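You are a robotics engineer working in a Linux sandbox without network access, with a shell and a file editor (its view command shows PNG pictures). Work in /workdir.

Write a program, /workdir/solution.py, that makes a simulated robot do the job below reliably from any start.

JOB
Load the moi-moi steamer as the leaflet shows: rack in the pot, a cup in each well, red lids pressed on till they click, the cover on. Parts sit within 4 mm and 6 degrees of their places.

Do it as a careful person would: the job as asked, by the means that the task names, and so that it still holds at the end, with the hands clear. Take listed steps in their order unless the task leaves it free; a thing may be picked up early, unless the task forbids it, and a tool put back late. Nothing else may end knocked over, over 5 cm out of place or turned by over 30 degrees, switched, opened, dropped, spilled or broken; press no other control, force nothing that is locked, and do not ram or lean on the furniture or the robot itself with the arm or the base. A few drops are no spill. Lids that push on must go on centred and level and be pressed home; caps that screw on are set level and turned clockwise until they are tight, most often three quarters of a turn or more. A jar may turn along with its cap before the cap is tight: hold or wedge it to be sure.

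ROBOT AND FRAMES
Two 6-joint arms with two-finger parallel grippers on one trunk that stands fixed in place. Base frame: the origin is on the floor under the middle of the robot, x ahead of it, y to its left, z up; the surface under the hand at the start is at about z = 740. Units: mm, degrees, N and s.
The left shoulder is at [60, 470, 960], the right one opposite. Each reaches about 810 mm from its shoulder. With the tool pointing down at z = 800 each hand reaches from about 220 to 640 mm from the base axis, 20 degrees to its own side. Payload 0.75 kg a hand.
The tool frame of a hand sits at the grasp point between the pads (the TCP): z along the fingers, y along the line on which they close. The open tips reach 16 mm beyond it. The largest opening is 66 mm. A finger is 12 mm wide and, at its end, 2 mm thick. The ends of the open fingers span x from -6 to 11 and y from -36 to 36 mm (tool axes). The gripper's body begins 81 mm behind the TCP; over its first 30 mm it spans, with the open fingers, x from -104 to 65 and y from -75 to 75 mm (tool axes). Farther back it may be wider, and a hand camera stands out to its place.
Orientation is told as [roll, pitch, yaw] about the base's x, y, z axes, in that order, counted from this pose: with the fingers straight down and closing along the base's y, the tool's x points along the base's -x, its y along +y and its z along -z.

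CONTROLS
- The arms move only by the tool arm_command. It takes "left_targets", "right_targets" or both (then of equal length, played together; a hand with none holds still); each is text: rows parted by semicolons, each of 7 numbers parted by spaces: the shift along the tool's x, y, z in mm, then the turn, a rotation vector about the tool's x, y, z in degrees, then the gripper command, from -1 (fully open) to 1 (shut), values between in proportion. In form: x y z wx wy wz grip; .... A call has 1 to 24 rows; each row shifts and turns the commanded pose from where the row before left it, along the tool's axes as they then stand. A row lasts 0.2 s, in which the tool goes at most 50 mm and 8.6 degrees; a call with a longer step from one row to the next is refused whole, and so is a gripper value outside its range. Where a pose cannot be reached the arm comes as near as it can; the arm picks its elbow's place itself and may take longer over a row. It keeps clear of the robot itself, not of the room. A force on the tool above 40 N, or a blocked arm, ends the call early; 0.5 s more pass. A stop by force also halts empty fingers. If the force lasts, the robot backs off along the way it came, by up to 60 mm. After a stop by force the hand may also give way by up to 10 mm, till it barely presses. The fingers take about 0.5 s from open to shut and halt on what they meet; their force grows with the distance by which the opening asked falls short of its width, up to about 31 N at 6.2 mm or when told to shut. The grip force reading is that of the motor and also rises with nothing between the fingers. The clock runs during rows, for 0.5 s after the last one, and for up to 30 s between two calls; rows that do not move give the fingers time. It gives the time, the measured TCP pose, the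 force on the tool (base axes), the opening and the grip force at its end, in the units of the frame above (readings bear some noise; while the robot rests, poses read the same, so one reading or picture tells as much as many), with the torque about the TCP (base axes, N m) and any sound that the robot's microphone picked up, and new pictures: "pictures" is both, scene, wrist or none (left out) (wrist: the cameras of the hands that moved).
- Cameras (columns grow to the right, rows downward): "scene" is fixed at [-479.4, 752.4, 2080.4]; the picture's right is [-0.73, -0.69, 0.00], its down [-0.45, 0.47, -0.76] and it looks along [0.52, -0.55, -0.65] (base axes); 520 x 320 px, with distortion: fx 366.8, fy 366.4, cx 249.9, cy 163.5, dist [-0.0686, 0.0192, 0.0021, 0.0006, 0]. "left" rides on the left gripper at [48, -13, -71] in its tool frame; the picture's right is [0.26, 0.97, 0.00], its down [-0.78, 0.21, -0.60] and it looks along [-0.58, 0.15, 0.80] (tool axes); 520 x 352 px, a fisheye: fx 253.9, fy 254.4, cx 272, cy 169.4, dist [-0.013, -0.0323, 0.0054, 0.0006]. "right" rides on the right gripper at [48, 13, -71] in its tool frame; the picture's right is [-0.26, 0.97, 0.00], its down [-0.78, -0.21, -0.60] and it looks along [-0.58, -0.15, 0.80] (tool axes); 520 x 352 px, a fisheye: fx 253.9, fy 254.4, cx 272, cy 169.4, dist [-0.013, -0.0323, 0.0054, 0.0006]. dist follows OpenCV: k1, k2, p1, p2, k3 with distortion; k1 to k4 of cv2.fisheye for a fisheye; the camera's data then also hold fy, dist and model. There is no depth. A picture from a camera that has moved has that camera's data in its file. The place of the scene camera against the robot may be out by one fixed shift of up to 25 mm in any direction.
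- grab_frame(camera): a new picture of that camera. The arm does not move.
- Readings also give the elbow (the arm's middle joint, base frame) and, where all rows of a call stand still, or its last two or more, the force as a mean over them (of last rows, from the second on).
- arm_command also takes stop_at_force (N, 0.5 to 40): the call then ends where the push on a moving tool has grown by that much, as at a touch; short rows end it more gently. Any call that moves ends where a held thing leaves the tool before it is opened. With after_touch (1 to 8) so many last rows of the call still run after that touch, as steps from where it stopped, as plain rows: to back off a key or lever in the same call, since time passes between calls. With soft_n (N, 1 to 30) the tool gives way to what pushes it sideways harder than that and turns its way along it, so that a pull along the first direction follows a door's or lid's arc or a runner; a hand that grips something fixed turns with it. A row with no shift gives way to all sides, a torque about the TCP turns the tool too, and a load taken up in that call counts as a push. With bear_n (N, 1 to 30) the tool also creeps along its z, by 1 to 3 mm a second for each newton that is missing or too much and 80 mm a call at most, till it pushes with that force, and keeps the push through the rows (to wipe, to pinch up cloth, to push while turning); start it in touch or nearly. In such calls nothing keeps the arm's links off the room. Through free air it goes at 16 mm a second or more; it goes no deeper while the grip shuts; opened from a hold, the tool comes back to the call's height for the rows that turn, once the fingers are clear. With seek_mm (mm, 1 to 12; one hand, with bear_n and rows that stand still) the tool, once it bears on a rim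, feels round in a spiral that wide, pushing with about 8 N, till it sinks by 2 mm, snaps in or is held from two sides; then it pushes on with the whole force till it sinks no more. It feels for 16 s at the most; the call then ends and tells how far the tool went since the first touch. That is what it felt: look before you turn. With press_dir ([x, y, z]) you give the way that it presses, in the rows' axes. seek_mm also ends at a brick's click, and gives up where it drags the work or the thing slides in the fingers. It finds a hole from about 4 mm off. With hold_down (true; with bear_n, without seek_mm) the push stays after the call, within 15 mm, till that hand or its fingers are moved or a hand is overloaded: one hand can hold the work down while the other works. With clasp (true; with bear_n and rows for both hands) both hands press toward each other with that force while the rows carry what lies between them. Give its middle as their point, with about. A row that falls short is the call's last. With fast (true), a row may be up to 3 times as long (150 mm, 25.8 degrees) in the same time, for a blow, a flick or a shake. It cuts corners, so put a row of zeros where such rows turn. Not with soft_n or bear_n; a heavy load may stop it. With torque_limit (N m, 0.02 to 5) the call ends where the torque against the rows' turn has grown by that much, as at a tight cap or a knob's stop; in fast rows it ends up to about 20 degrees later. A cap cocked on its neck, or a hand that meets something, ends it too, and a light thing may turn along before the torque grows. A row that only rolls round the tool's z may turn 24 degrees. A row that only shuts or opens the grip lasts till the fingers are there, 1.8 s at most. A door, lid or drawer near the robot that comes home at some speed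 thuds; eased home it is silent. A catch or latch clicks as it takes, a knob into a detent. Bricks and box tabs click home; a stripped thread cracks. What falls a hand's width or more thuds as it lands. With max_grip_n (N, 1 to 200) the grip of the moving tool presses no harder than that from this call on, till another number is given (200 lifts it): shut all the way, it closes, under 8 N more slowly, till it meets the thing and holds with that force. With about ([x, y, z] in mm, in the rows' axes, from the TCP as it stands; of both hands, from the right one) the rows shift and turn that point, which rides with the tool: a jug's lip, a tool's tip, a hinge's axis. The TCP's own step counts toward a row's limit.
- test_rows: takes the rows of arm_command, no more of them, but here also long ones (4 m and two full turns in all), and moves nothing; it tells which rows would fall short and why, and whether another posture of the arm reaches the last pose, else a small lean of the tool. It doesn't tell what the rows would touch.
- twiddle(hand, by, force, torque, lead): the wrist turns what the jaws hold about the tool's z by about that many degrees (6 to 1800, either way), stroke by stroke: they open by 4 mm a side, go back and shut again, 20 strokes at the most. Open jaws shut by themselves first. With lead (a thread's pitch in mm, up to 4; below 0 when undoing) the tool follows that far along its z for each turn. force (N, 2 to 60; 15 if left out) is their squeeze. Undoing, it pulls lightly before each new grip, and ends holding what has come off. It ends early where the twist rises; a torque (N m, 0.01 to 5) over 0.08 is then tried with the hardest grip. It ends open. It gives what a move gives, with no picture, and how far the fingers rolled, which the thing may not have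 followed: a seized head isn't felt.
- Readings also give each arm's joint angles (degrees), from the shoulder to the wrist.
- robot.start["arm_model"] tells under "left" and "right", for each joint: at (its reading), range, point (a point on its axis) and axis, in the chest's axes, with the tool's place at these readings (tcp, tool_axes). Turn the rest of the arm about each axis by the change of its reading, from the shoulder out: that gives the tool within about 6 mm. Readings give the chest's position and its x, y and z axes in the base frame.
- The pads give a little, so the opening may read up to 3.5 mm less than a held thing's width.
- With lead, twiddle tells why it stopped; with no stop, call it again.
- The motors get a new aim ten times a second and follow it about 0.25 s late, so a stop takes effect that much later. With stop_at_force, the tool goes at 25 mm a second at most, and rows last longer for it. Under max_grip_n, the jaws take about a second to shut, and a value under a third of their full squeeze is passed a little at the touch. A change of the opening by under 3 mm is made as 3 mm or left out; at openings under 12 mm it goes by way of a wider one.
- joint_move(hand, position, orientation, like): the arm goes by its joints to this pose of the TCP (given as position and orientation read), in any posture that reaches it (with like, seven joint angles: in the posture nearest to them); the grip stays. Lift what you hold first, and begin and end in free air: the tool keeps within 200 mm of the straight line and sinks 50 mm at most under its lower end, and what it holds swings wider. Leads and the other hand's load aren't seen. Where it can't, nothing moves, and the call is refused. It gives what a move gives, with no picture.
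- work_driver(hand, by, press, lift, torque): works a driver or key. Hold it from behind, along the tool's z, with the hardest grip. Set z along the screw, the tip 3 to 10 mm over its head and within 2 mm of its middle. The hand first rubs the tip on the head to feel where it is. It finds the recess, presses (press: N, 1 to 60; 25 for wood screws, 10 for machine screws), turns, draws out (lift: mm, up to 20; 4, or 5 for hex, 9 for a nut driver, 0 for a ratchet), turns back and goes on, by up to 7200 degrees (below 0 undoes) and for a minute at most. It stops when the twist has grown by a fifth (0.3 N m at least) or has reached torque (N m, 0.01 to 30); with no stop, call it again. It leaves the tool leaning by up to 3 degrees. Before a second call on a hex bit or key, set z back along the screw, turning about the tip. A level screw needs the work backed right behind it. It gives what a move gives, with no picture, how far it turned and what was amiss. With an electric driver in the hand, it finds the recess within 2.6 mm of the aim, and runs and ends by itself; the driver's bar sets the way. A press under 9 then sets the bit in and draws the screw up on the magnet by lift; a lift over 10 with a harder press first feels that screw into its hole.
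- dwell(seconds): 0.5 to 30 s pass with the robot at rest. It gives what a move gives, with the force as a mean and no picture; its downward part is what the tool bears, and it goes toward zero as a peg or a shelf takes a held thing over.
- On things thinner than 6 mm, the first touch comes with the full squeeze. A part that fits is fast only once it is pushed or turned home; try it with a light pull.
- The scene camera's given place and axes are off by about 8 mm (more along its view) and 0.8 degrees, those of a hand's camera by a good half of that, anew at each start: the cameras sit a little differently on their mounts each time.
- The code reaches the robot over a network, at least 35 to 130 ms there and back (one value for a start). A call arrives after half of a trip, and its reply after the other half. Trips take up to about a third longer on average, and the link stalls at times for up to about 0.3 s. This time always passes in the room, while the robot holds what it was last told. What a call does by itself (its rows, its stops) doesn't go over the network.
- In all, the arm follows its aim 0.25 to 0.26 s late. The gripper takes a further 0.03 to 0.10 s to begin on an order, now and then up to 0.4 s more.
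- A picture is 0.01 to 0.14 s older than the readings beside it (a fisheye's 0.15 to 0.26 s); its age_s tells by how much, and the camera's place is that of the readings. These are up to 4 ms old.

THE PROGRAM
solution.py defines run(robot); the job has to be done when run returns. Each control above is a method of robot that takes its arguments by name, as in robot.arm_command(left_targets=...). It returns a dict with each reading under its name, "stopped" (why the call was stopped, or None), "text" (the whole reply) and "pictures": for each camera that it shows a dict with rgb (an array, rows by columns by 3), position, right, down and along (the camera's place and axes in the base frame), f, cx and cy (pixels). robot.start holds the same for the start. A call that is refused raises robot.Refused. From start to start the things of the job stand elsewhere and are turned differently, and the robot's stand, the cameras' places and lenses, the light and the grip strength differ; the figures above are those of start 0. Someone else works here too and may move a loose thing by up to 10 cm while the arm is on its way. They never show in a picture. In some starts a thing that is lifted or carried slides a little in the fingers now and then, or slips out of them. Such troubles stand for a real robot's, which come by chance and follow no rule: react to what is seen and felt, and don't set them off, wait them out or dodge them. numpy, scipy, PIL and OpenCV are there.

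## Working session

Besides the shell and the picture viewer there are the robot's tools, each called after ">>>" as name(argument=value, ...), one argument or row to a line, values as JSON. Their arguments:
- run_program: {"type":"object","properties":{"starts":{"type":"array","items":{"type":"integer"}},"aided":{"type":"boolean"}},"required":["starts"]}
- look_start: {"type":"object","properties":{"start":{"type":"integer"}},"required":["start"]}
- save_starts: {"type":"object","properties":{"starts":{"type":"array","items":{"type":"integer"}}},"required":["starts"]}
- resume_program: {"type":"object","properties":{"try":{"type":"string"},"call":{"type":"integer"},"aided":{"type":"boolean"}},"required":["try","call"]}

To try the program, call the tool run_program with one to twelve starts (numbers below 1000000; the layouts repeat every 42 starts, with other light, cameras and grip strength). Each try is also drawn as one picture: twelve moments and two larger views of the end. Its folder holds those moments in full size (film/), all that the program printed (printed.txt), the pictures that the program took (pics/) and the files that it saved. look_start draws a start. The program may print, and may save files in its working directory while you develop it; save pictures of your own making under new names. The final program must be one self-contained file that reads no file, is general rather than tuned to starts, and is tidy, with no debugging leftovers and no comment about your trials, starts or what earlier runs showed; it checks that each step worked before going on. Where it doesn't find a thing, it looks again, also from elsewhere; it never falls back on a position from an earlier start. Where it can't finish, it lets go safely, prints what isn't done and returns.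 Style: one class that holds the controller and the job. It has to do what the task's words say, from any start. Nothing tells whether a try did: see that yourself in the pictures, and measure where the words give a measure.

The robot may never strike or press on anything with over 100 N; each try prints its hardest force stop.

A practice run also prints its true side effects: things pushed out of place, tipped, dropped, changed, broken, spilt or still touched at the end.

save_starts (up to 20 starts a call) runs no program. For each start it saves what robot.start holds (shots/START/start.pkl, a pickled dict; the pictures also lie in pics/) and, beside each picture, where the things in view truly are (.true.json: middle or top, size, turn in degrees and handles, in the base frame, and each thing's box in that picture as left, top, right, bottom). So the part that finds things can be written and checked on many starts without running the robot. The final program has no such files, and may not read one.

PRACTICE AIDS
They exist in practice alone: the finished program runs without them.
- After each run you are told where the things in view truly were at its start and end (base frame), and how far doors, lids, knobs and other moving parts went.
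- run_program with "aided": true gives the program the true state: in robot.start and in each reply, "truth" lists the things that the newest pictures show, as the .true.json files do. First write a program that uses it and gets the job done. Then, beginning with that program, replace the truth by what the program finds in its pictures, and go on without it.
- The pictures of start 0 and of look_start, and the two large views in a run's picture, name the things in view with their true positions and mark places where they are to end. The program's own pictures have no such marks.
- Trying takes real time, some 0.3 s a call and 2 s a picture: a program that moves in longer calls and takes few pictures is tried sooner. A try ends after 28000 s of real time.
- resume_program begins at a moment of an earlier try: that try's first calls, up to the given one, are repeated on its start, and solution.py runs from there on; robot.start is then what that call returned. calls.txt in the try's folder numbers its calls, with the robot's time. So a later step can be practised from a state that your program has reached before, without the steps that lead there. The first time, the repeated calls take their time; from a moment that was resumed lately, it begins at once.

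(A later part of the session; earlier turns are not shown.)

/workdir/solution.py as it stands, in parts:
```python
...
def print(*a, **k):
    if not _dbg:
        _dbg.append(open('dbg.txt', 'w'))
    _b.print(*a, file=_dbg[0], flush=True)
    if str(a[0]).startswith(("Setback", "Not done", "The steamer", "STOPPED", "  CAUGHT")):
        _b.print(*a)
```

```bash
cd /workdir && sed -n 720,1160p /tmp/final.py
```

```text
        return tool.p + tool.R @ point

    def force_on(self, arm):
        return np.array(self.reply[arm.hand + "_ft_force"])

    def ease_to(self, arm, command):
        return self.send(arm, arm.command + np.outer(EASED, command - arm.command), still=0)

    def glide(self, arm, point, target):
        """A short step down and aside that brings a point of the tool to the target.

        The command is only shifted, so the joints stay on the same side of their friction.
        The first joint alone, whose friction is widest at the tool, is led across it.
        """
        miss, asked = target - self.place_of(arm, point), self.chain(arm, arm.command)
        out = radial(bearing(asked.points[3] - arm.shoulder))
        command = self.inverse(arm, asked.p + 0.8 * (miss @ out) * out + min(miss[2], 0.0) * UP, asked.R)
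        across = miss @ np.cross(UP, out)
        if abs(across) > 0.5:
            swing = -arm.side * np.degrees(across / apart(target, arm.shoulder))
            arm.sense[0] = np.sign(swing)
            edge = self.read_joints(arm)[0] + FRICTION[0] * arm.sense[0]
            command[0] = 0.8 * swing + (command[0] if (command[0] - edge) * swing > 0 else edge)
        return self.ease_to(arm, command)

    def descend(self, arm, point, target):
        """Glide down in even steps till a point of the tool is at the target; False if it meets something."""
        free = self.force_on(arm)[2]
        for _ in range(20):
            miss = self.place_of(arm, point) - target
            if miss[2] < 2.0:
                return True
            if (self.glide(arm, point, target + miss[2] * (1 - 1 / np.ceil(miss[2] / 8.5)) * UP)
                    or self.force_on(arm)[2] > free + 9):
                break
        return False

    def line_up(self, arm, point, target, tolerance):
        """Bring a point of the tool down to a target, from anew if it ends beside it; False if it meets something."""
        R = self.tool_pose(arm).R
        for tries in range(6):
            if not self.descend(arm, point, target):
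                return False
            if apart(self.place_of(arm, point), target) < tolerance * (1 + tries / 5):
                return True
            for height in (45, 26):
                self.move(arm, target + height * UP - R @ point, R, step=15.0)
        raise Setback("the hand could not be lined up")

    def bear(self, arm, point, force):
        """Press straight down at a point of the tool. Each joint takes its share, so the tool does not skid."""
        tool = self.tool_pose(arm)
        levers = np.degrees(self.jacobian(tool, tool.p + tool.R @ point)[:3]) / 1000
        excess = self.force_on(arm) - force * UP
        torques = np.r_[excess @ levers[:, :3], excess[2] * levers[2, 3:]]
        return self.ease_to(arm, arm.command + COMPLIANCE * torques)

    def make_way(self, arm):
        for other in self.arms:
            if other is not arm:
                self.park(other)

    def travel(self, arm, p, R, **options):
        """Go to a pose, once the other arm is out of the way."""
        self.make_way(arm)
        arm.parked = False
        self.go_over(arm, p, R, **options)

    def park(self, arm):
        if not arm.parked:
            self.go_over(arm, np.array([340.0, 500.0 * arm.side, 1000.0]), aim(0, 0), still=0)
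            arm.parked = True

    def rise(self, arm, pose=None):
        """Go to a height at which the hand and its load clear everything, over this pose or its own."""
        pose = pose or self.tool_pose(arm)
        height = TABLE_Z + 160 + (PARTS[arm.load.kind].hold - 10 if arm.load else 0)
        if pose.p[2] < height - 10 and self.move(arm, np.r_[pose.p[:2], height], pose.R, still=0):
            raise Setback("the arm was stopped on its way")

    def go_over(self, arm, p, R, **options):
        """Go to a pose, over everything."""
        self.rise(arm)
        self.rise(arm, Record(p=p, R=R))
        if self.move(arm, p, R, **options):
            raise Setback("the arm was stopped on its way")

    def set_opening(self, arm, opening, **options):
        arm.opening = opening
        self.send(arm, [], still=3, **options)
        return self.reply[arm.hand + "_grip_width"]

    # ------------------------------------------------------------------ finding things

    def fresh_view(self, arm):
        picture = self.reply["pictures"][arm.hand]
        if not arm.mounted and arm.opening == WIDEST:
            self.calibrate_mount(self.make_view(arm, picture))
        view = self.make_view(arm, picture)
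        self.shots.append(view.shot)
        return view

    def find_small(self, view, leeway):
        """Fits of all lids and cups that stand on the table in this picture."""
        fits = []
        for kind in ("lid", "cup"):
            z = TABLE_Z + PARTS[kind].level
            for p in self.spot_small(view, kind, z):
                fit = self.fit(view, kind, p, UPRIGHT, [12, 12, leeway, leeway / 5, leeway / 5, 1],
                               self.reaches_for(view, p, 9.0))
                least = 0.55 if p[0] > STAND_X + 25 else 0.35   # the stand may hide half of a part
                if (fit and fit.share > least and fit.agree > 0.8 and abs(fit.p[2] - z) < 3 * leeway
                        and tilt_of(fit.R) < 3 + leeway / 2 and self.on_table(view, fit.p)):
                    fits.append(fit)
        return fits

    def on_table(self, view, p):
        """Whether the table shows round a small part, as it does not round one drawn on the leaflet."""
        uv = self.pixels(view, p + 42 * radial(ALL_YAWS))
        shown = sample(view.clear, uv) > 0
        return (sample(view.colour["table"].view(np.uint8), uv) * shown).sum() > 0.4 * shown.sum()

    @staticmethod
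    def reaches_for(view, p, doubt):
        """Narrowing search widths, in pixels, for a part whose place is in doubt by so many mm."""
        first = float(np.clip(doubt * view.focal[0] / np.linalg.norm(p - view.eye), 3, 16).round())
        return [first] + [r for r in (8, 5, 3) if r < first] + [2]

    def refit(self, view, kind, p, doubt=4.0, R=UPRIGHT, leeway=1.5, holes=False):
        """Fit a part that should stand near p; None if the picture does not bear it out."""
        ray = (p - view.eye) @ view.axes
        if np.linalg.norm(ray) > 650 or ray[2] < 0.3 * np.linalg.norm(ray) - PARTS[kind].radius:
            return None
        fit = self.fit(view, kind, p, R, [doubt, doubt, leeway, leeway / 2, leeway / 2, 3],
                       self.reaches_for(view, p, doubt if holes else 1.5 * doubt), holes)
        least = 0.1 if holes or kind == "pot" else 0.3 if kind in ("lid", "cup") else 0.2
        if (fit and fit.share > least and fit.agree > 0.7 and apart(fit.p, p) < 3 * doubt
                and abs(fit.p[2] - p[2]) < 3 * leeway):
            return fit
        return None

    def seek(self, view, kind, p, R=UPRIGHT):
        """Fit a part near p, with more doubt if it is not found at once."""
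        return self.refit(view, kind, p, 3.0, R) or self.refit(view, kind, p, 6.0, R, 4.5)

    def gather_small(self, views, leeway):
        """Group the lids and cups seen in these pictures, calibrating along the way.

        Of two that overlap, the one that was seen less well is a mistake.
        """
        shares = {}
        for view in views:
            view.shot.sightings = []
        for view in views:
            self.update_pose(view)
            for fit in self.find_small(view, leeway):
                same = [part for part in shares if part.kind == fit.kind and apart(part.p, fit.p) < 38]
                part = min(same or [self.new_part(fit.kind, fit.p)], key=lambda part: apart(part.p, fit.p))
                shares[part] = shares.get(part, 0.0) + fit.share
                self.add_sighting(view, part, fit)
            if leeway > 5 or view is views[-1]:
                self.calibrate()
        return [part for part in shares
                if all(shares[part] >= shares[other] for other in shares if apart(part.p, other.p) < 48)]

    def find_large(self, views, kinds):
        """Find these large parts on the table; they do not overlap each other."""
        found = []
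        for view in views:
            self.update_pose(view)
        scores = {kind: self.spot_large(views, kind) for kind in kinds}
        for _ in range(2 * len(kinds)):
            if not scores:
                break
            kind = max(scores, key=lambda k: scores[k].max())
            part = self.new_part(kind, GRID[np.unravel_index(scores[kind].argmax(), scores[kind].shape)])
            fits = [(view, self.refit(view, kind, part.p, 5.0, leeway=3.0)) for view in views]
            if sum(fit.share for _, fit in fits if fit) > 0.35:
                found.append(part)
                del scores[kind]
                for other, score in scores.items():
                    score[off_line(GRID, part.p, part.p) < PARTS[kind].radius + PARTS[other].radius - 15] = 0
                for view, fit in fits:
                    if fit:
                        self.add_sighting(view, part, fit)
            else:
                scores[kind][off_line(GRID, part.p, part.p) < 25] = 0
        self.calibrate()
        return found

    def fit_fallen(self, views, known):
        """Pairs of view and fit for a cup on its side, away from the known parts, that suit the pictures best."""
        kind, trials = "fallen cup", [[]]
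        for view in views:
            score = self.spot_large([view], kind)
            for part in known:
                score[off_line(GRID, part.p, part.p) < PARTS[part.kind].radius + 20] = 0
            middle = self.new_part(kind, GRID[np.unravel_index(score.argmax(), score.shape)]).p
            guesses = [self.fit(view, kind, middle + 15 * radial(yaw), turn(2, yaw), [8, 8, 1, 0.5, 0.5, 15],
                                self.reaches_for(view, middle, 12.0)) for yaw in ALL_YAWS[::2]]
            guess = max(filter(None, guesses), key=lambda fit: fit.share, default=None)
            if guess and guess.share > 0.6:
                fits = [(other, self.refit(other, kind, guess.p, 4.0, guess.R)) for other in views]
                trials.append([(other, fit) for other, fit in fits if fit and fit.share > 0.5 and fit.agree > 0.85])
        return max(trials, key=lambda fits: sum(fit.share - 0.5 for _, fit in fits))

    def handle_bearing(self, views, pot):
        """The bearing, within 90 degrees of straight ahead, of one of the pot's two handles."""
        tube = [(137, y) for y in (-12, 0, 12)] + [(x, y) for x in (120, 125, 130) for y in (-27, 27)]
        beside = [(147, y) for y in (-12, 0, 12)] + [(x, y) for x in (122, 127) for y in (-38, -16, 16, 38)]
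        yaws = np.arange(-90.0, 90.0, 0.5)
        score = np.zeros(len(yaws))
        for view in views:
            for points, sign in ((tube, 1), (beside, -1)):
                along, across = np.array(points, float).T[..., None, None]
                out = along * radial(yaws) + across * radial(yaws + 90)
                for end in (out, -out):
                    uv = self.pixels(view, pot.p + end - 11 * UP)
                    other = (~view.colour["table"] & (view.clear > 0)).astype(np.float32)
                    score += sign * sample(other, uv).mean(0)
        return yaws[ndimage.gaussian_filter1d(score, 3, mode="wrap").argmax()]

    def well_contrast(self, view, p, R):
        """How plainly the rims of five wells show if the rack has this pose."""
        out = radial(np.arange(0.0, 360.0, 10.0))
        middles = WELL_ORBIT * radial(np.arange(0.0, 360.0, 72.0))[:, None] + WELL_DEPTH * UP
        shade = np.log(cv2.GaussianBlur(view.grey, (0, 0), 0.7) + 10)
        uvs = [self.pixels(view, p + (middles + (WELL_RADIUS + d) * out) @ R.T) for d in (-2.5, 0.0, 2.5)]
        inner, rim, outer = (sample(shade, uv) for uv in uvs)
        shown = sample(view.clear, uvs[1]) > 0
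        return float((np.minimum(np.abs(rim - inner) + np.abs(rim - outer), 0.4) * shown).sum())

    # ------------------------------------------------------------------ planning

    @staticmethod
    def grip_point(kind):
        """The point of the tool that holds a part of this kind."""
        bite = PARTS[kind].bite
        return np.array([3.0 - 0.085 * bite, 0.0, 16.0 - bite])

    @staticmethod
    def held_at(kind, p):
        """Where an upright part at p is held: ahead of its middle if that is under the robot's stand."""
        return np.array([max(p[0], STAND_X), p[1], p[2] + PARTS[kind].hold - PARTS[kind].level])

    def grip_place(self, kind, p, R):
        """Where the tool with axes R is when it holds an upright part at p."""
        return self.held_at(kind, p) - R @ self.grip_point(kind)

    @staticmethod
    def clearance(p, R, opening, parts):
        """Least gap between the hand and these parts."""
        d = np.repeat(np.arange(0.0, 61.0, 10.0), 2)
        finger = np.c_[np.where(np.arange(len(d)) % 2, 8 + 0.2 * d, -2 - 0.37 * d), opening / 2 + 2 + 0.5 * d, 16 - d]
        points = p + np.vstack([finger, finger * [1, -1, 1], HAND_HULL]) @ R.T
        gaps = [points[len(d) * 2:, 2].min() - TABLE_Z]
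        for part in parts:
            r = np.hypot(*(points - part.p)[:, :2].T)
            z = points[:, 2] - part.p[2] + PARTS[part.kind].level
            gaps += [np.maximum(np.maximum(inner - r, r - outer), z - top).min()
                     for inner, outer, top in PARTS[part.kind].solids]
        return min(gaps)

    def tries_at(self, p):
        """The tool's axes in the earlier tries to take a part from this place."""
        return [R for place, R in self.tries if apart(place, p) < 15]

    def merit(self, arm, kind, p, R, opening, parts):
        """How well a hand with axes R can hold a part at p; None if it cannot."""
        at = self.grip_place(kind, p, R)
        if not (self.reaches(arm, at, R, 4.0) and self.reaches(arm, at + 40 * UP, R)):
            return None
        gap = self.clearance(at, R, opening, parts)
        if gap < 4:
            return None
        stretch = np.linalg.norm(at - arm.tool * R[:, 2] - arm.shoulder)
        roll = abs(self.joints_for(arm, at, R)[5])
        repeats = sum(axes[:, 1] @ R[:, 1] > 0.7 for axes in self.tries_at(p))
        return min(gap, 18.0) - max(stretch - 540, 0) / 8 - roll / 60 - 10 * repeats

    def best_yaw(self, arm, kind, p, lean, yaws, opening, parts):
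        """The merit and the yaw of the best of these ways to hold a part at p, or None."""
        merits = [(self.merit(arm, kind, p, aim(yaw, lean), opening, parts), yaw) for yaw in yaws]
        for merit, yaw in sorted((m for m in merits if m[0] is not None), reverse=True):
            if self.spares_body(arm, self.grip_place(kind, p, aim(yaw, lean)), aim(yaw, lean)):
                return merit, yaw
        return None

    def plan(self, part, goal, leans, yaws=ALL_YAWS, anywhere=True):
        """The best way to take a part to the place `goal`, setting it down at one of `yaws`, or None.

        The part is taken from `anywhere` round it, or else at the same yaw.
        """
        others = [other for other in self.parts if other is not part]
        plans = []
        for arm in self.arms:
            for lean in leans:
                put = self.best_yaw(arm, part.kind, goal, lean, yaws, PARTS[part.kind].width + 8, others)
                take = put
                if put and anywhere:
                    take = self.best_yaw(arm, part.kind, part.p, lean, ALL_YAWS, WIDEST, others)
                if take:
                    plans.append(Record(arm=arm, lean=lean, take=take[1], put=put[1],
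                                        merit=take[0] + put[0] - abs(lean - 15) / 2))
        return max(plans, key=lambda plan: plan.merit, default=None)

    def free_spots(self, kind, near, way, but=None):
        """Places near `near` where a part can stand and be taken again, clear of the pot's way."""
        room = CELL * ndimage.distance_transform_edt(self.table) + 25
        for other in self.parts:
            if other is not but:
                room = np.minimum(room, off_line(GRID, other.p, other.p) - PARTS[other.kind].radius)
        for a, b in zip(way, way[1:]):
            room = np.minimum(room, off_line(GRID, a, b) - PARTS["pot"].radius - 10)
        room -= PARTS[kind].radius
        stretch = np.min([off_line(GRID, arm.shoulder, arm.shoulder) for arm in self.arms], 0)
        cost = off_line(GRID, near, near) + 3 * np.maximum(np.abs(stretch - 420) - 110, 0) - 4 * np.minimum(room, 60)
        cost[(GRID[..., 0] < 280) | (room < (15 if kind in ("rack", "cover") else 35))] = np.inf
        for _ in range(12):
            cell = np.unravel_index(cost.argmin(), cost.shape)
            if np.isinf(cost[cell]):
                return
            yield GRID[cell] + (TABLE_Z + PARTS[kind].level) * UP
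            cost[off_line(GRID, GRID[cell], GRID[cell]) < 40] = np.inf

    def in_the_way(self, way):
        """The parts on the table that the pot would come too near on this way."""
        return [part for part in self.parts if part.kind != "pot" and not part.seat
                and min(off_line(part.p, a, b) for a, b in zip(way, way[1:]))
                < PARTS["pot"].radius + PARTS[part.kind].radius + (25 if part.kind in ("lid", "cup") else 14)]

    def pot_way(self):
        """Corners of the way to the station that has least in it."""
        start = self.pot().p
        aside = np.cross(UP, radial(bearing(STATION - start)))
        ways = [[start, STATION]] + [[start, (start + STATION) / 2 + d * aside, STATION] for d in (30, -30, 60, -60)]
        return min(ways, key=lambda way: len(way) + sum(PARTS[part.kind].radius / 25 for part in self.in_the_way(way)))

    # ------------------------------------------------------------------ taking stock

    def loose(self, kind):
        """The parts of this kind that are not in their places."""
        return [part for part in self.parts if part.kind == kind and not part.placed]

    def seated(self, kind, well=None):
        """The part of this kind that is in its place, or None."""
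        return next((part for part in self.parts if part.kind == kind and part.placed and part.well == well), None)

    def pot(self):
        for part in self.loose("pot"):
            return part
        raise Setback("the pot was not found")

    def steamer(self):
        """The pot and all that is in it."""
        return [part for part in self.parts if part.seat or part.kind == "pot"]

    def rack_error(self):
        """How far the rack in the pot is from its middle, and by how much it is turned from its place."""
        rack = self.seated("rack")
        return (rack.p - rack.seat.p) * [1, 1, 0], wrap(self.rack_turn - FIRST_WELL, 72.0)

    def well_bearing(self, well):
        return self.pot().yaw + FIRST_WELL + self.rack_error()[1] + 72 * well

    def well_place(self, well):
        """Where a cup in this well belongs."""
        return self.seated("rack").p + WELL_ORBIT * radial(self.well_bearing(well)) + SEAT["cup"]

    def sweep(self):
        """Pictures of the whole table by both hands, each time from other places."""
        views = []
        for arm in self.arms:
            for x, y, z, yaw, lean in np.add(SURVEY, SURVEY_SHIFTS[self.sweeps % len(SURVEY_SHIFTS)]):
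                self.travel(arm, np.array([x, y * arm.side, z], float), aim(yaw * arm.side, lean), picture=True)
                views.append(self.fresh_view(arm))
            if not self.sweeps:
                self.gather_small(views[-len(SURVEY):], 15.0)
        self.sweeps += 1
        return views

    def survey(self):
        """Map the table anew. If a part is missing, look again from elsewhere."""
        views = []
        for _ in range(2):
            views += self.sweep()
            self.take_stock(views)
            if self.sweeps > 1:
                self.find_fallen(views)
            if not any(self.missing(kind) for kind in PARTS):
                break

    def missing(self, kind, but=()):
        """Whether the map, without these parts, lacks one of this kind."""
        return sum(part.kind.endswith(kind) for part in self.parts if part not in but) < PARTS[kind].count

    def find_fallen(self, views):
        """Look for a cup on its side, which in a picture or two can pass for an upright one."""
        seen = Counter(s.part for view in views for s in view.shot.sightings)
        doubtful = [part for part in self.loose("cup") if seen[part] < 3]
        if not self.missing("cup", doubtful):
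            return
        fits = self.fit_fallen(views, [part for part in self.parts if part not in doubtful])
        rivals = [part for part in doubtful if any(apart(part.p, fit.p) < 50 for _, fit in fits)]
        if self.missing("cup", rivals) and len(fits) > max([1] + [seen[part] for part in rivals]):
            self.parts = [part for part in self.parts if part not in rivals]
            self.enter("fallen cup", fits)
            self.calibrate()

    def take_stock(self, views):
        """Find all parts in these pictures of the table, then look into the pot."""
        steamer = [part for part in self.steamer() if part.kind != "cover"]
        small = self.gather_small(views, 3.0)
        self.parts = self.find_large(views, ["pot", "rack", "cover"])
        covered = len(self.closed) == 5 and not self.loose("cover")
        if covered:
            self.parts = steamer
        self.parts += [part for part in small if apart(part.p, self.pot().p) > PARTS["pot"].radius + 15]
        self.table = sum(self.from_above(view, view.colour["table"], TABLE_Z) for view in views) > 0.9
        self.table &= GRID[..., 0] > STAND_X
        for part in self.parts:
            self.table |= off_line(GRID, part.p, part.p) < PARTS[part.kind].radius + 12
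        if covered:
            self.find_cover()
        elif not self.loose("rack") or apart(self.pot().p, STATION) < 60:
            self.find_pot(self.pot().p)

    def look(self, arm):
        """Take in the newest picture and calibrate on the known parts that it shows."""
        view = self.fresh_view(arm)
        hidden = [part.seat for part in self.parts if part.kind in ("lid", "cover")]
        for part in self.parts:
            if part not in hidden and (part.placed or not part.seat):
                fit = self.refit(view, part.kind, part.p, 4.0, turn(2, part.yaw or 0.0),
                                 holes=part.kind == "rack" and part.placed)
                if fit:
                    self.add_sighting(view, part, fit)
        self.calibrate(1)
        self.update_pose(view)
        return view
```

```bash
cd /workdir && sed -n 1160,1630p /tmp/final.py
```

```text
    def look_down_on(self, p):
        """A picture from above this place by each hand."""
        views = []
        for arm in self.arms:
            yaw = bearing(p - arm.shoulder) + SURVEY_SHIFTS[(self.sweeps - 1) % len(SURVEY_SHIFTS)][3]
            self.travel(arm, np.r_[(p - 70 * radial(yaw))[:2], TABLE_Z + 240], aim(yaw, -8), picture=True)
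            views.append(self.look(arm))
        return views

    def fit_rack(self, view, p, yaw=None):
        """The rack's fit near p, with its x axis toward one of the wells, or None."""
        fit = self.lock_holes(view, p, 8, np.arange(0.0, 60.0, 1.5) if yaw is None else yaw + np.arange(-4.5, 5, 1.5))
        if not fit or fit.share < 0.12:
            return None
        if yaw is None:
            fit.R = max((fit.R @ turn(2, angle) for angle in range(0, 360, 60)),
                        key=lambda R: self.well_contrast(view, fit.p, R))
        return fit

    def enter(self, kind, fits, seat=None, well=None):
        """Put a part on the map by its fits, given as pairs of view and fit; None if there is no fit."""
        fits = [(view, fit) for view, fit in fits if fit]
        if not fits:
            return None
        best = max((fit for _, fit in fits), key=lambda fit: fit.share)
        part = self.new_part(kind, best.p, seat, bearing(best.R[:, 0]) if seat or kind == "fallen cup" else None, well)
        if seat and kind == "lid":
            part.placed = well in self.closed
        elif seat and kind != "rack":
            off = best.p - (self.well_place(well) if kind == "cup" else seat.p + SEAT[kind])
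            part.placed = np.hypot(*off[:2]) < 4.5 and abs(off[2]) < 5 and tilt_of(best.R) < 6
        self.parts.append(part)
        if seat and not part.placed:
            part.p = best.p
        else:
            for view, fit in fits:
                self.add_sighting(view, part, fit)
        return part

    def find_pot(self, near):
        """Find the pot and what is in it anew."""
        self.parts = [part for part in self.parts if part not in self.steamer()]
        views = self.look_down_on(near)
        self.parts += self.find_large(views, ["pot"])
        pot = self.pot()
        for view in views:
            self.update_pose(view)
        pot.yaw = self.handle_bearing(views, pot)
        if not self.loose("rack"):
            self.inspect(pot, views)

    def inspect(self, pot, views):
        """Find what the pot holds. A lid hides its cup, and many lids may hide the rack."""
        yaw = None if self.rack_turn is None else pot.yaw + self.rack_turn
        rack = self.enter("rack", [(view, self.fit_rack(view, pot.p + SEAT["rack"], yaw)) for view in views], pot)
        if not rack:
            if not self.closed:
                return
            rack = self.new_part("rack", pot.p, pot, yaw)
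            self.parts.append(rack)
        self.rack_turn = rack.yaw - pot.yaw
        for well in range(5):
            cup = self.new_part("cup", self.well_place(well), rack, well=well)
            lids = [(view, self.seek(view, "lid", cup.p + SEAT["lid"])) for view in views]
            if self.enter("lid", lids, cup, well) or well in self.closed:
                self.parts.append(cup)
            else:
                self.enter("cup", [(view, self.seek(view, "cup", cup.p)) for view in views], rack, well)
        self.calibrate()

    def find_cover(self):
        """Find the cover on the pot, where it hides the lids."""
        pot = self.pot()
        views = self.look_down_on(pot.p)
        if not any(s.part.kind == "lid" for view in views for s in view.shot.sightings):
            self.enter("cover", [(view, self.seek(view, "cover", pot.p + SEAT["cover"])) for view in views], pot)

    # ------------------------------------------------------------------ handling

    def aim_at(self, arm, part):
        """The fit of the part that the hand is about to take."""
        view = self.look(arm)
        fit = (self.fit_rack(view, part.p, part.yaw) if part.kind == "rack"
               else self.seek(view, part.kind, part.p, turn(2, part.yaw or 0.0)))
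        if not fit:
            raise Setback(f"a {part.kind} is not where it was")
        return fit

    def grasp(self, arm, part, R, shift=0.0, tolerance=2.0):
        """Shut the fingers on a part, with the tool's axes at R. A shift draws the part aside by that much."""
        kind = part.kind
        self.tries.append((part.p, R))
        self.travel(arm, self.grip_place(kind, part.p, R) + 75 * UP, R, picture=True)
        fit = self.aim_at(arm, part)
        if self.move(arm, self.grip_place(kind, fit.p, R) + 30 * UP, R, step=20.0, picture=True):
            raise Setback("the hand met something")
        fit = self.aim_at(arm, part)
        if not self.line_up(arm, self.grip_point(kind), self.held_at(kind, fit.p + shift), tolerance):
            raise Setback("the hand met something")
        tool = self.tool_pose(arm)
        width = self.set_opening(arm, 0.0)
        if abs(width - PARTS[kind].width) > 6:
            self.set_opening(arm, WIDEST)
            raise Setback(f"the fingers missed a {kind}")
        return Record(kind=kind, p=(fit.p - tool.p) @ tool.R * [1, 0, 1], R=tool.R.T @ turn(2, bearing(fit.R[:, 0])),
                      home=part.p, yaw=bearing(R[:, 1]) - 90)

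    def pick(self, arm, part, R):
        """Take a part with the tool's axes at R and lift it."""
        arm.load = self.grasp(arm, part, R)
        self.parts.remove(part)
        tool = self.tool_pose(arm)
        self.move(arm, tool.p + 30 * UP, tool.R, step=12.0, picture=True)
        self.check_load(self.look(arm))

    def fit_load(self, view, kind, p, R):
        """The fit of a held part that was at p, R and may have slid down in the fingers, or None."""
        holes = kind == "rack"
        slides = [self.fit(view, kind, p - drop * UP, R, [0.3, 0.3, 2.0, 0.2, 0.2, 0.5], (4, 3, 2), holes)
                  for drop in range(0, 16, 3)]
        slid = max(filter(None, slides), key=lambda fit: fit.share - 0.004 * (p - fit.p)[2], default=None)
        if slid and slid.share > (0.3 if kind in ("lid", "cup") else 0.1):
            p, fits = slid.p, [(slid.share, slid)]
        else:
            fits = []
        for doubt, leeway, bonus in ((2.5, 3.0, 0.02), (5.0, 10.0, -0.03)):
            fit = self.refit(view, kind, p, doubt, R, leeway, holes)
            if fit and fit.agree > 0.88:
                fits.append((fit.share + bonus, fit))
        return max(fits, key=lambda pair: pair[0])[1] if fits else None

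    def check_load(self, view):
        """Find how the load sits in the fingers."""
        load, tool = view.arm.load, view.tool
        if view.width < 0.6 * PARTS[load.kind].width:
            view.arm.load = None
            raise Setback(f"a {load.kind} slipped from the fingers")
        p, R = tool.p + tool.R @ load.p, tool.R @ load.R
        fit = self.fit_load(view, load.kind, p, R)
        if fit:
            load.p, load.R = (fit.p - tool.p) @ tool.R, tool.R.T @ fit.R

    @staticmethod
    def upright(arm, yaw):
        """Tool axes that hold the load upright, with the camera looking toward `yaw`."""
        axes = arm.load.R.T
        return turn(2, yaw + 90 - bearing(axes[:, 1])) @ axes

    def carry(self, arm, p, yaw, far=False):
        """Bring the load to p, over everything if that is far, and look."""
        R = self.upright(arm, yaw)
        if far:
            self.travel(arm, p - R @ arm.load.p, R, picture=True)
        elif self.move(arm, p - R @ arm.load.p, R, step=15.0, picture=True):
            raise Setback("the load met something")
        view = self.look(arm)
        self.check_load(view)
        return view

    def land(self, arm, goal):
        """Lower the load till it rests. Returns how far above the goal that is."""
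        point = arm.load.p
        if self.descend(arm, point, goal + 2.5 * UP):
            self.glide(arm, point, goal - UP)
        self.bear(arm, point, 8.0)
        return self.place_of(arm, point)[2] - goal[2]

    def put(self, arm, place, yaw, heights, tolerance, marks=()):
        """Bring the load to rest at a place of the map, corrected by these landmarks.

        It is carried to the first of three heights above the place, aimed from the second
        and lined up at the third. If it catches on something, it is lifted and aimed anew.
        """
        high, aiming, entry = heights
        for tries in range(4):
            self.carry(arm, place + high * UP, yaw, far=not tries)
            view = self.carry(arm, place + aiming * UP, yaw)
            goal = self.as_seen(view, place, marks) if marks else place
            if goal is None:
                raise Setback("the pot is not where it was")
            if self.line_up(arm, arm.load.p, goal + entry * UP, tolerance) and self.land(arm, goal) < 2 + tolerance:
                return
            self.bear(arm, arm.load.p, 0.0)
        raise Setback(f"a {arm.load.kind} does not go into its place")

    def let_go(self, arm, opening=WIDEST):
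        """Ease off, open, rise, and return the picture from there."""
        self.bear(arm, np.zeros(3), 0.0)
        self.set_opening(arm, opening)
        arm.load = None
        tool = self.tool_pose(arm)
        self.move(arm, tool.p + 60 * UP, tool.R, step=15.0, still=0)
        arm.opening = WIDEST
        self.send(arm, [], picture=True)
        return self.look(arm)

    def leave(self, arm, seat=None, well=None):
        """Let go of the load, and put it on the map once it is seen to stand there."""
        kind, p = arm.load.kind, self.place_of(arm, arm.load.p)
        yaw = bearing(self.tool_pose(arm).R @ arm.load.R[:, 0])
        view = self.let_go(arm)
        fit = self.seek(view, kind, self.new_part(kind, p, seat).p, turn(2, yaw))
        part = self.enter(kind, [(view, fit)], seat, well)
        if not part:
            raise Setback(f"a {kind} does not stand where it was set down")
        self.calibrate(1)
        return part

    def set_down(self, arm, spot, yaw):
        self.put(arm, spot, yaw, (65, 35, 10), 3.0)
        return self.leave(arm)

    def set_aside(self, part, way):
        """Move a part to a free spot within easy reach."""
        for spot in self.free_spots(part.kind, part.p, way, but=part):
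            plan = self.plan(part, spot, LEANS)
            if plan:
                self.pick(plan.arm, part, aim(plan.take, plan.lean))
                return self.set_down(plan.arm, spot, plan.put)
        raise Setback(f"a {part.kind} cannot be moved to a free spot")

    def stand_up(self, part):
        """Take a fallen cup by its bead, leaning toward its foot, and set it down leaning the other way.

        If the hand cannot lean that far, it first lays the cup down with its mouth toward the shoulder.
        """
        others = [other for other in self.parts if other is not part]
        for lean, arm, side in product((40, 33, 47, 26, 12, 0, -12, -25), self.arms, (1, -1)):
            take = self.best_yaw(arm, part.kind, part.p, -side * lean, [part.yaw + 90 - 90 * side], WIDEST, others)
            kind, swing = ("cup", FALLEN_TILT) if lean > 20 else (part.kind, 0.0)
            for spot in self.free_spots(kind, part.p, self.pot_way(), but=part) if take else ():
                yaws = ALL_YAWS if swing else bearing(side * (arm.shoulder - spot)) + np.arange(-40.0, 41.0, 10.0)
                put = self.best_yaw(arm, kind, spot, side * (swing - lean), yaws, WIDEST, others)
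                if put:
                    self.pick(arm, part, aim(take[1], -side * lean))
                    R = arm.load.R @ turn(1, swing)
                    p = arm.load.p + (PARTS[kind].level - PARTS[kind].hold) * R[:, 2]
                    arm.load = Record(kind=kind, p=p, R=R, home=spot, yaw=put[1])
                    return self.set_down(arm, spot, put[1])
        raise Setback("a fallen cup is out of reach")

    def draw_out(self, part):
        """Reach in from the front and slide a part away from the robot's stand."""
        arm, R, spot = self.arms[int(part.p[1] < 0)], aim(0, -30), part.p + 60 * AHEAD
        way = [spot, spot + 40 * AHEAD]
        for other in self.in_the_way(way):
            if other is not part:
                self.set_aside(other, way)
        if self.merit(arm, part.kind, spot, R, WIDEST, [other for other in self.parts if other is not part]) is None:
            raise Setback(f"a {part.kind} at the robot's stand is out of reach")
        self.travel(arm, self.grip_place(part.kind, spot, R) + 75 * UP, R, picture=True)
        place = self.grip_place(part.kind, self.aim_at(arm, part).p, R)
        for opening, out in ((WIDEST, 55), (WIDEST, 0), (0.0, 65)):
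            self.set_opening(arm, opening)
            self.move(arm, place + out * AHEAD, R, step=10.0)
        self.let_go(arm)
        raise Setback(f"a {part.kind} lay at the robot's stand")

    def drag_pot(self, goal):
        """Hook the shut fingers inside the pot's wall and draw it toward the goal."""
        pot, steamer = self.pot(), self.steamer()
        way = radial(bearing(goal - pot.p))
        tip = np.array([3.0, 0.0, 16.0])
        hooks = []
        for arm, lean, yaw, depth in product(self.arms, LEANS, ALL_YAWS, (35, 28, 22, 16)):
            R, first = aim(yaw, lean), pot.p + 68 * way - depth * UP
            if abs(wrap(yaw - bearing(-way))) > 90 or not self.reaches(arm, first + 40 * UP - R @ tip, R):
                continue
            gap = self.clearance(first - R @ tip, R, 0.0, steamer)
            end = np.r_[goal[:2], first[2]] + (68 + self.clearance(first - R @ tip, R, 0.0, [pot])) * way
            if gap > 7 and self.reaches(arm, end + 25 * way - R @ tip, R, 6.0):
                cost = abs(wrap(yaw - bearing(-way))) / 5 + lean - depth + apart(arm.shoulder, first) / 20
                hooks.append(Record(cost=cost, arm=arm, R=R, first=first, end=end))
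        hook = next((hook for hook in sorted(hooks, key=lambda hook: hook.cost)
                     if self.spares_body(hook.arm, hook.end + 20 * way - hook.R @ tip, hook.R)), None)
        if not hook:
            raise Setback("the pot is out of reach")
        arm, R, first = hook.arm, hook.R, hook.first
        self.travel(arm, first + 85 * UP - R @ tip, R, picture=True)
        place = first + self.aim_at(arm, pot).p - pot.p
        self.set_opening(arm, 0.0)
        self.parts = [part for part in self.parts if part not in steamer]
        lead = np.zeros(3)
        while not self.move(arm, place + lead - R @ tip, R, step=12.0, still=0):
            tool = self.tool_pose(arm)
            behind = place - tool.p - tool.R @ tip
            lead += 0.5 * behind
            left = (hook.end - place + behind) @ way
            if left < 4 or np.linalg.norm(lead) > 60:
                break
            place += (hook.end - place) * min(25 / (apart(place, hook.end) + 1e-9), 1)
        tool = self.tool_pose(arm)
        self.move(arm, tool.p - 10 * way, R, step=15.0, still=0)
        self.move(arm, tool.p - 10 * way + 60 * UP, R, step=15.0, still=0)
        self.set_opening(arm, WIDEST)
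        self.find_pot(goal)

    # ------------------------------------------------------------------ the job

    def bring_pot(self):
        way = self.pot_way()
        for part in self.in_the_way(way):
            self.set_aside(part, way)
        self.drag_pot(way[1])

    def fetch(self, kind, goal, yaws):
        """Take a loose part of this kind in a grip that suits the goal. Returns the plan."""
        parts = sorted(self.loose(kind),
                       key=lambda part: (not part.seat, len(self.tries_at(part.p)) // 2, apart(part.p, goal)))
        if not parts:
            raise Setback(f"a {kind} was not found")
        for part in parts[:1] if parts[0].seat else parts:
            plan = self.plan(part, goal, (15, 22), yaws)
            if plan:
                break
        else:
            part = self.set_aside(parts[0], [STATION, STATION])
            plan = self.plan(part, goal, (15, 22), yaws)
        if not plan:
            raise Setback(f"a {kind} cannot be brought to its place")
        self.pick(plan.arm, part, aim(plan.take, plan.lean))
        return plan

    def load_rack(self):
        pot = self.pot()
        place = pot.p + SEAT["rack"]
        plan = self.fetch("rack", place, ALL_YAWS)
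        arm = plan.arm
        held = bearing(self.upright(arm, 0.0) @ arm.load.R[:, 0])
        yaws = pot.yaw + FIRST_WELL - held + 72 * np.arange(5)
        best = self.best_yaw(arm, "rack", place, plan.lean, yaws, 30.0, self.parts)
        if not best:
            raise Setback("the rack cannot be turned to suit the pot")
        self.put(arm, place, best[1], (130, 82, 14), 1.5, [pot])
        self.rack_turn = bearing(self.tool_pose(arm).R @ arm.load.R[:, 0]) - pot.yaw
        self.let_go(arm)
        self.find_pot(pot.p)

    def centre_rack(self):
        """Pinch the rack's knob where it belongs, which draws the rack there, and turn it true."""
        rack, (offset, twist) = self.seated("rack"), self.rack_error()
        self.rack_slack = min(self.rack_slack + 0.5, 4.0)
        plan = self.plan(rack, rack.p, LEANS[:4], bearing(offset) + np.array([90.0, -90.0]), anywhere=False)
        if not plan:
            raise Setback("the rack's knob is out of reach")
        arm = plan.arm
        arm.opening = 34.0
        grip = self.grasp(arm, rack, aim(plan.put, plan.lean), -offset, 0.9)
        if abs(twist) > 2:
            tool = self.tool_pose(arm)
            R = turn(2, -twist) @ tool.R
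            self.move(arm, tool.p + (tool.R - R) @ grip.p, R)
            self.rack_turn -= twist
        self.parts = [part for part in self.parts if not part.seat]
        self.let_go(arm, 34.0)
        self.find_pot(rack.p)

    def well_yaws(self, well):
        """The ways to face at a well: outward, so that the fingers pass between the cups."""
        return self.well_bearing(well) + np.arange(-28.0, 29.0, 4.0)

    def load_cup(self, well):
        self.rack_slack = max(self.rack_slack, 3.2)
        plan = self.fetch("cup", self.well_place(well), self.well_yaws(well))
        self.put(plan.arm, self.well_place(well), plan.put, (95, 48, WELL_DEPTH + 5), 1.1, self.steamer())
        self.leave(plan.arm, self.seated("rack"), well)

    def press_home(self, arm, point):
        """Press a lid harder and harder till it clicks."""
        for force in (12, 16, 19, 22, 25, 28, 31, 34):
            if self.clicks or self.bear(arm, point, force):
                break
        self.bear(arm, point, 8.0)
        return self.clicks > 0

    def load_lid(self, well):
        cup = self.seated("cup", well)
        plan = self.fetch("lid", cup.p + SEAT["lid"], self.well_yaws(well))
        self.clicks = 0
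        self.put(plan.arm, cup.p + SEAT["lid"], plan.put, (85, 43, 14), 1.0, self.steamer())
        if self.press_home(plan.arm, plan.arm.load.p):
            self.closed.add(well)
        self.leave(plan.arm, cup, well)
        if len(self.closed) == 5:
            self.find_pot(self.pot().p)

    def load_cover(self):
        pot = self.pot()
        plan = self.fetch("cover", pot.p + SEAT["cover"], ALL_YAWS)
        self.put(plan.arm, pot.p + SEAT["cover"], plan.put, (75, 42, 14), 1.0)
        self.leave(plan.arm, pot)

    def tasks(self):
        """What is not yet done, in order, each with the step that does it."""
        tasks = []
        if not self.seated("rack"):
            tasks.append(("the rack is not in the pot", self.load_rack))
        elif max(np.linalg.norm(self.rack_error()[0]), abs(self.rack_error()[1]) / 1.5) > self.rack_slack:
            tasks.append(("the rack is off its place", self.centre_rack))
        tasks += [(f"well {well + 1} has no cup", partial(self.load_cup, well))
                  for well in range(5) if not self.seated("cup", well)]
        tasks += [(f"no lid has clicked onto cup {well + 1}", partial(self.load_lid, well))
                  for well in range(5) if well not in self.closed]
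        if not self.seated("cover"):
            tasks.append(("the cover is not on", self.load_cover))
        return tasks

    def empty_hand(self, arm):
        """Put back what the hand holds, or else lower it till it rests, and open the hand."""
        if arm.load:
            with suppress(Setback):
                self.set_down(arm, arm.load.home, arm.load.yaw)
        if arm.load:
            self.land(arm, self.new_part(arm.load.kind, self.place_of(arm, arm.load.p)).p)
            self.let_go(arm)
        if arm.opening < WIDEST:
            self.rise(arm)
            self.set_opening(arm, WIDEST)

    def advance(self):
        """Take the next step: first whatever makes a part fit to be taken or loaded, then the next task."""
        fallen = self.loose("fallen cup")
        cornered = [part for part in self.parts if part.p[0] < STAND_X + 34]
        if fallen:
            self.stand_up(fallen[0])
        elif cornered:
            self.draw_out(cornered[0])
        elif apart(self.pot().p, STATION) > 32 and len(self.closed) < 5:
            self.bring_pot()
        else:
            _, step = self.tasks()[0]
            step()

    def work(self):
        """Do the job. After a setback the hands are emptied and the table is mapped anew."""
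        troubles = (Setback, self.robot.Refused, np.linalg.LinAlgError)
        for arm in self.arms:
            self.calibrate_mount(self.make_view(arm, self.robot.start["pictures"][arm.hand]))
        setbacks, mapped = 0, False
        for _ in range(MOST_STEPS):
            if not self.tasks() or setbacks > MOST_SETBACKS:
                break
            try:
                if mapped:
                    self.advance()
                else:
                    for arm in self.arms:
                        self.empty_hand(arm)
                    self.survey()
                    mapped = True
            except troubles as trouble:
                print("Setback:", trouble)
                setbacks, mapped = setbacks + 1, False
        for arm in self.arms:
            with suppress(*troubles):
                self.empty_hand(arm)
                self.park(arm)
        undone = "; ".join(text for text, _ in self.tasks())
        print(f"Not done: {undone}" if undone else "The steamer is loaded.")


def run(robot):
    Steamer(robot).work()
```

```bash
cd /workdir && ls runs | tail -14; grep -n -B12 -A8 "STOPPED" runs/036_start222/dbg.txt | cut -c1-260 | head -70; cat runs/036_start222/printed.txt | tail
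```

```text
035_start36
035_start6
036_start121
036_start123
036_start210
036_start213
036_start217
036_start219
036_start222
036_start225
036_start228
036_start231
036_start234
036_start237
1-survey cover(618,-317) rack(766,355) pot(601,-50) cup(602,264) cup(423,270) cup(344,-32) cup(315,103) cup(491,137) lid(669,155) lid(452,-209) lid(363,-234) lid(669,-513) lid(418,-442)
2-aside cup [343.61 -31.58 790.11] [ 280. -184.  790.] right 15 60.0 50.0
3-  aim [-0.2  -0.02  0.49] 0.94 0.2 5
4-  aim [-0.09  0.22 -0.27] 0.95 0.3 5
5-      miss [ 1.68  0.47 31.24] [1.4 1.1 2.7]
6-      miss [ 0.78 -0.01 23.12] [1.2 0.3 4.1]
7-      miss [ 0.4  -0.07 15.08] [1.9 0.3 2.7]
8-      miss [-0.57 -0.1   6.5 ] [ 0.4 -1.3  1.8]
9-      miss [-0.1   0.4   1.59] [0.9 1.  2.8]
10-  grip [-0.1   0.4   1.59] 52.8 31.7
11:STOPPED stopped in row 6 (right hand): the held thing left the tool; the commanded pose is now the measured one []
12-Setback: a part slipped from the fingers
13-survey cover(618,-317) rack(765,354) pot(601,-50) cup(491,137) cup(314,103) lid(668,154) cup(602,264) cup(423,271) lid(452,-209) cup(353,-35) lid(363,-234) lid(669,-513) lid(418,-442)
14-aside cup [314.35 103.01 790.04] [304. 208. 790.] left 15 -60.0 -50.0
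15-  aim [-0.17  0.43  0.3 ] 0.89 0.2 9
16-  aim [ 0.18 -0.35  0.64] 0.97 0.1 6
17-      miss [-1.19  1.91 29.46] [ 0.5 -1.6  2.9]
18-      miss [-0.63  1.63 21.64] [-0.8 -1.6  3. ]
19-      miss [-0.53  1.6  14.55] [ 0.6 -0.3  2.6]
--
59-      drag [ 1.45 -2.47 -1.74] [ 0.72 -1.23 -0.87] [0.1 1.6 2.2]
60-      drag [-7.36  4.68 -0.59] [-2.96  1.1  -1.16] [13.7 12.4 -1.1]
61-      drag [-11.06   8.9   -4.06] [-8.49  5.55 -3.19] [14.2 10.1 -0.5]
62-      drag [-8.28  7.19 -6.71] [-12.63   9.15  -6.55] [11.4  8.1  1.9]
63-      drag [-5.94  0.28 -7.84] [-15.6    9.29 -10.47] [8.7 5.9 2.9]
64-      drag [-5.88 -1.65 -8.71] [-18.54   8.46 -14.82] [10.3  4.9  6.3]
65-      drag [-18.12   2.76  -9.05] [-27.6    9.84 -19.35] [11.8  2.5 15.2]
66-      drag [-9.94  0.87 -9.04] [-32.57  10.28 -23.87] [ 7.4 -6.6 15.5]
67-      drag [-15.76  -1.7   -8.91] [-40.45   9.43 -28.33] [12.3  1.9 21.2]
68-      drag [-9.51 -6.66 -8.93] [-45.2    6.1  -32.79] [11.6  0.2 25. ]
69-      drag [ 14.65 -11.37  -0.16] [-37.88   0.41 -32.87] [ 4.9  2.7 20.2]
70-      drag [-12.78   2.5    4.28] [-44.27   1.66 -30.73] [12.4  0.  22.3]
71:STOPPED out of reach ["right hand out of reach, approached as far as the arm can: row 9 (row 9: the arm would meet the robot's body; short by 6.0 mm and 0.0 degrees)"]
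72-pot [324.67   3.46 839.97] -1.5 [] 
73-aside rack [767.03 354.68 756.01] [588. 456. 756.] left 38 -10.0 -20.0
74-  aim [1.58 0.45 1.04] 0.26 0.3 1
75-  aim [1.28 0.18 0.88] 0.32 0.2 1
76-      miss [-0.21  0.17 25.86] [20.6 -3.2 -2.2]
77-      miss [-0.25 -0.19 23.73] [19.  -2.9 -1.6]
78-      miss [-0.47 -0.33 18.7 ] [ 4.7  0.2 -0.6]
79-      miss [ 0.19 -0.53 19.19] [-8.   1.2  0.3]
STOPPED stopped in row 6 (right hand): the held thing left the tool; the commanded pose is now the measured one []
Setback: a part slipped from the fingers
STOPPED out of reach ["right hand out of reach, approached as far as the arm can: row 9 (row 9: the arm would meet the robot's body; short by 6.0 mm and 0.0 degrees)"]
The steamer is loaded.
```

```bash
cd /workdir && cp /tmp/final.py solution.py && cp /tmp/final.py tools/final_v1.py && python3 -m py_compile solution.py && grep -c "dbg\|truth\|open(" solution.py; python3 -c "print([n%42 for n in (40,41,2001,2006,2011,2019,2024,2029,2034,2039,2044,2051)])"
```

```text
0
[40, 41, 27, 32, 37, 3, 8, 13, 18, 23, 28, 35]
```

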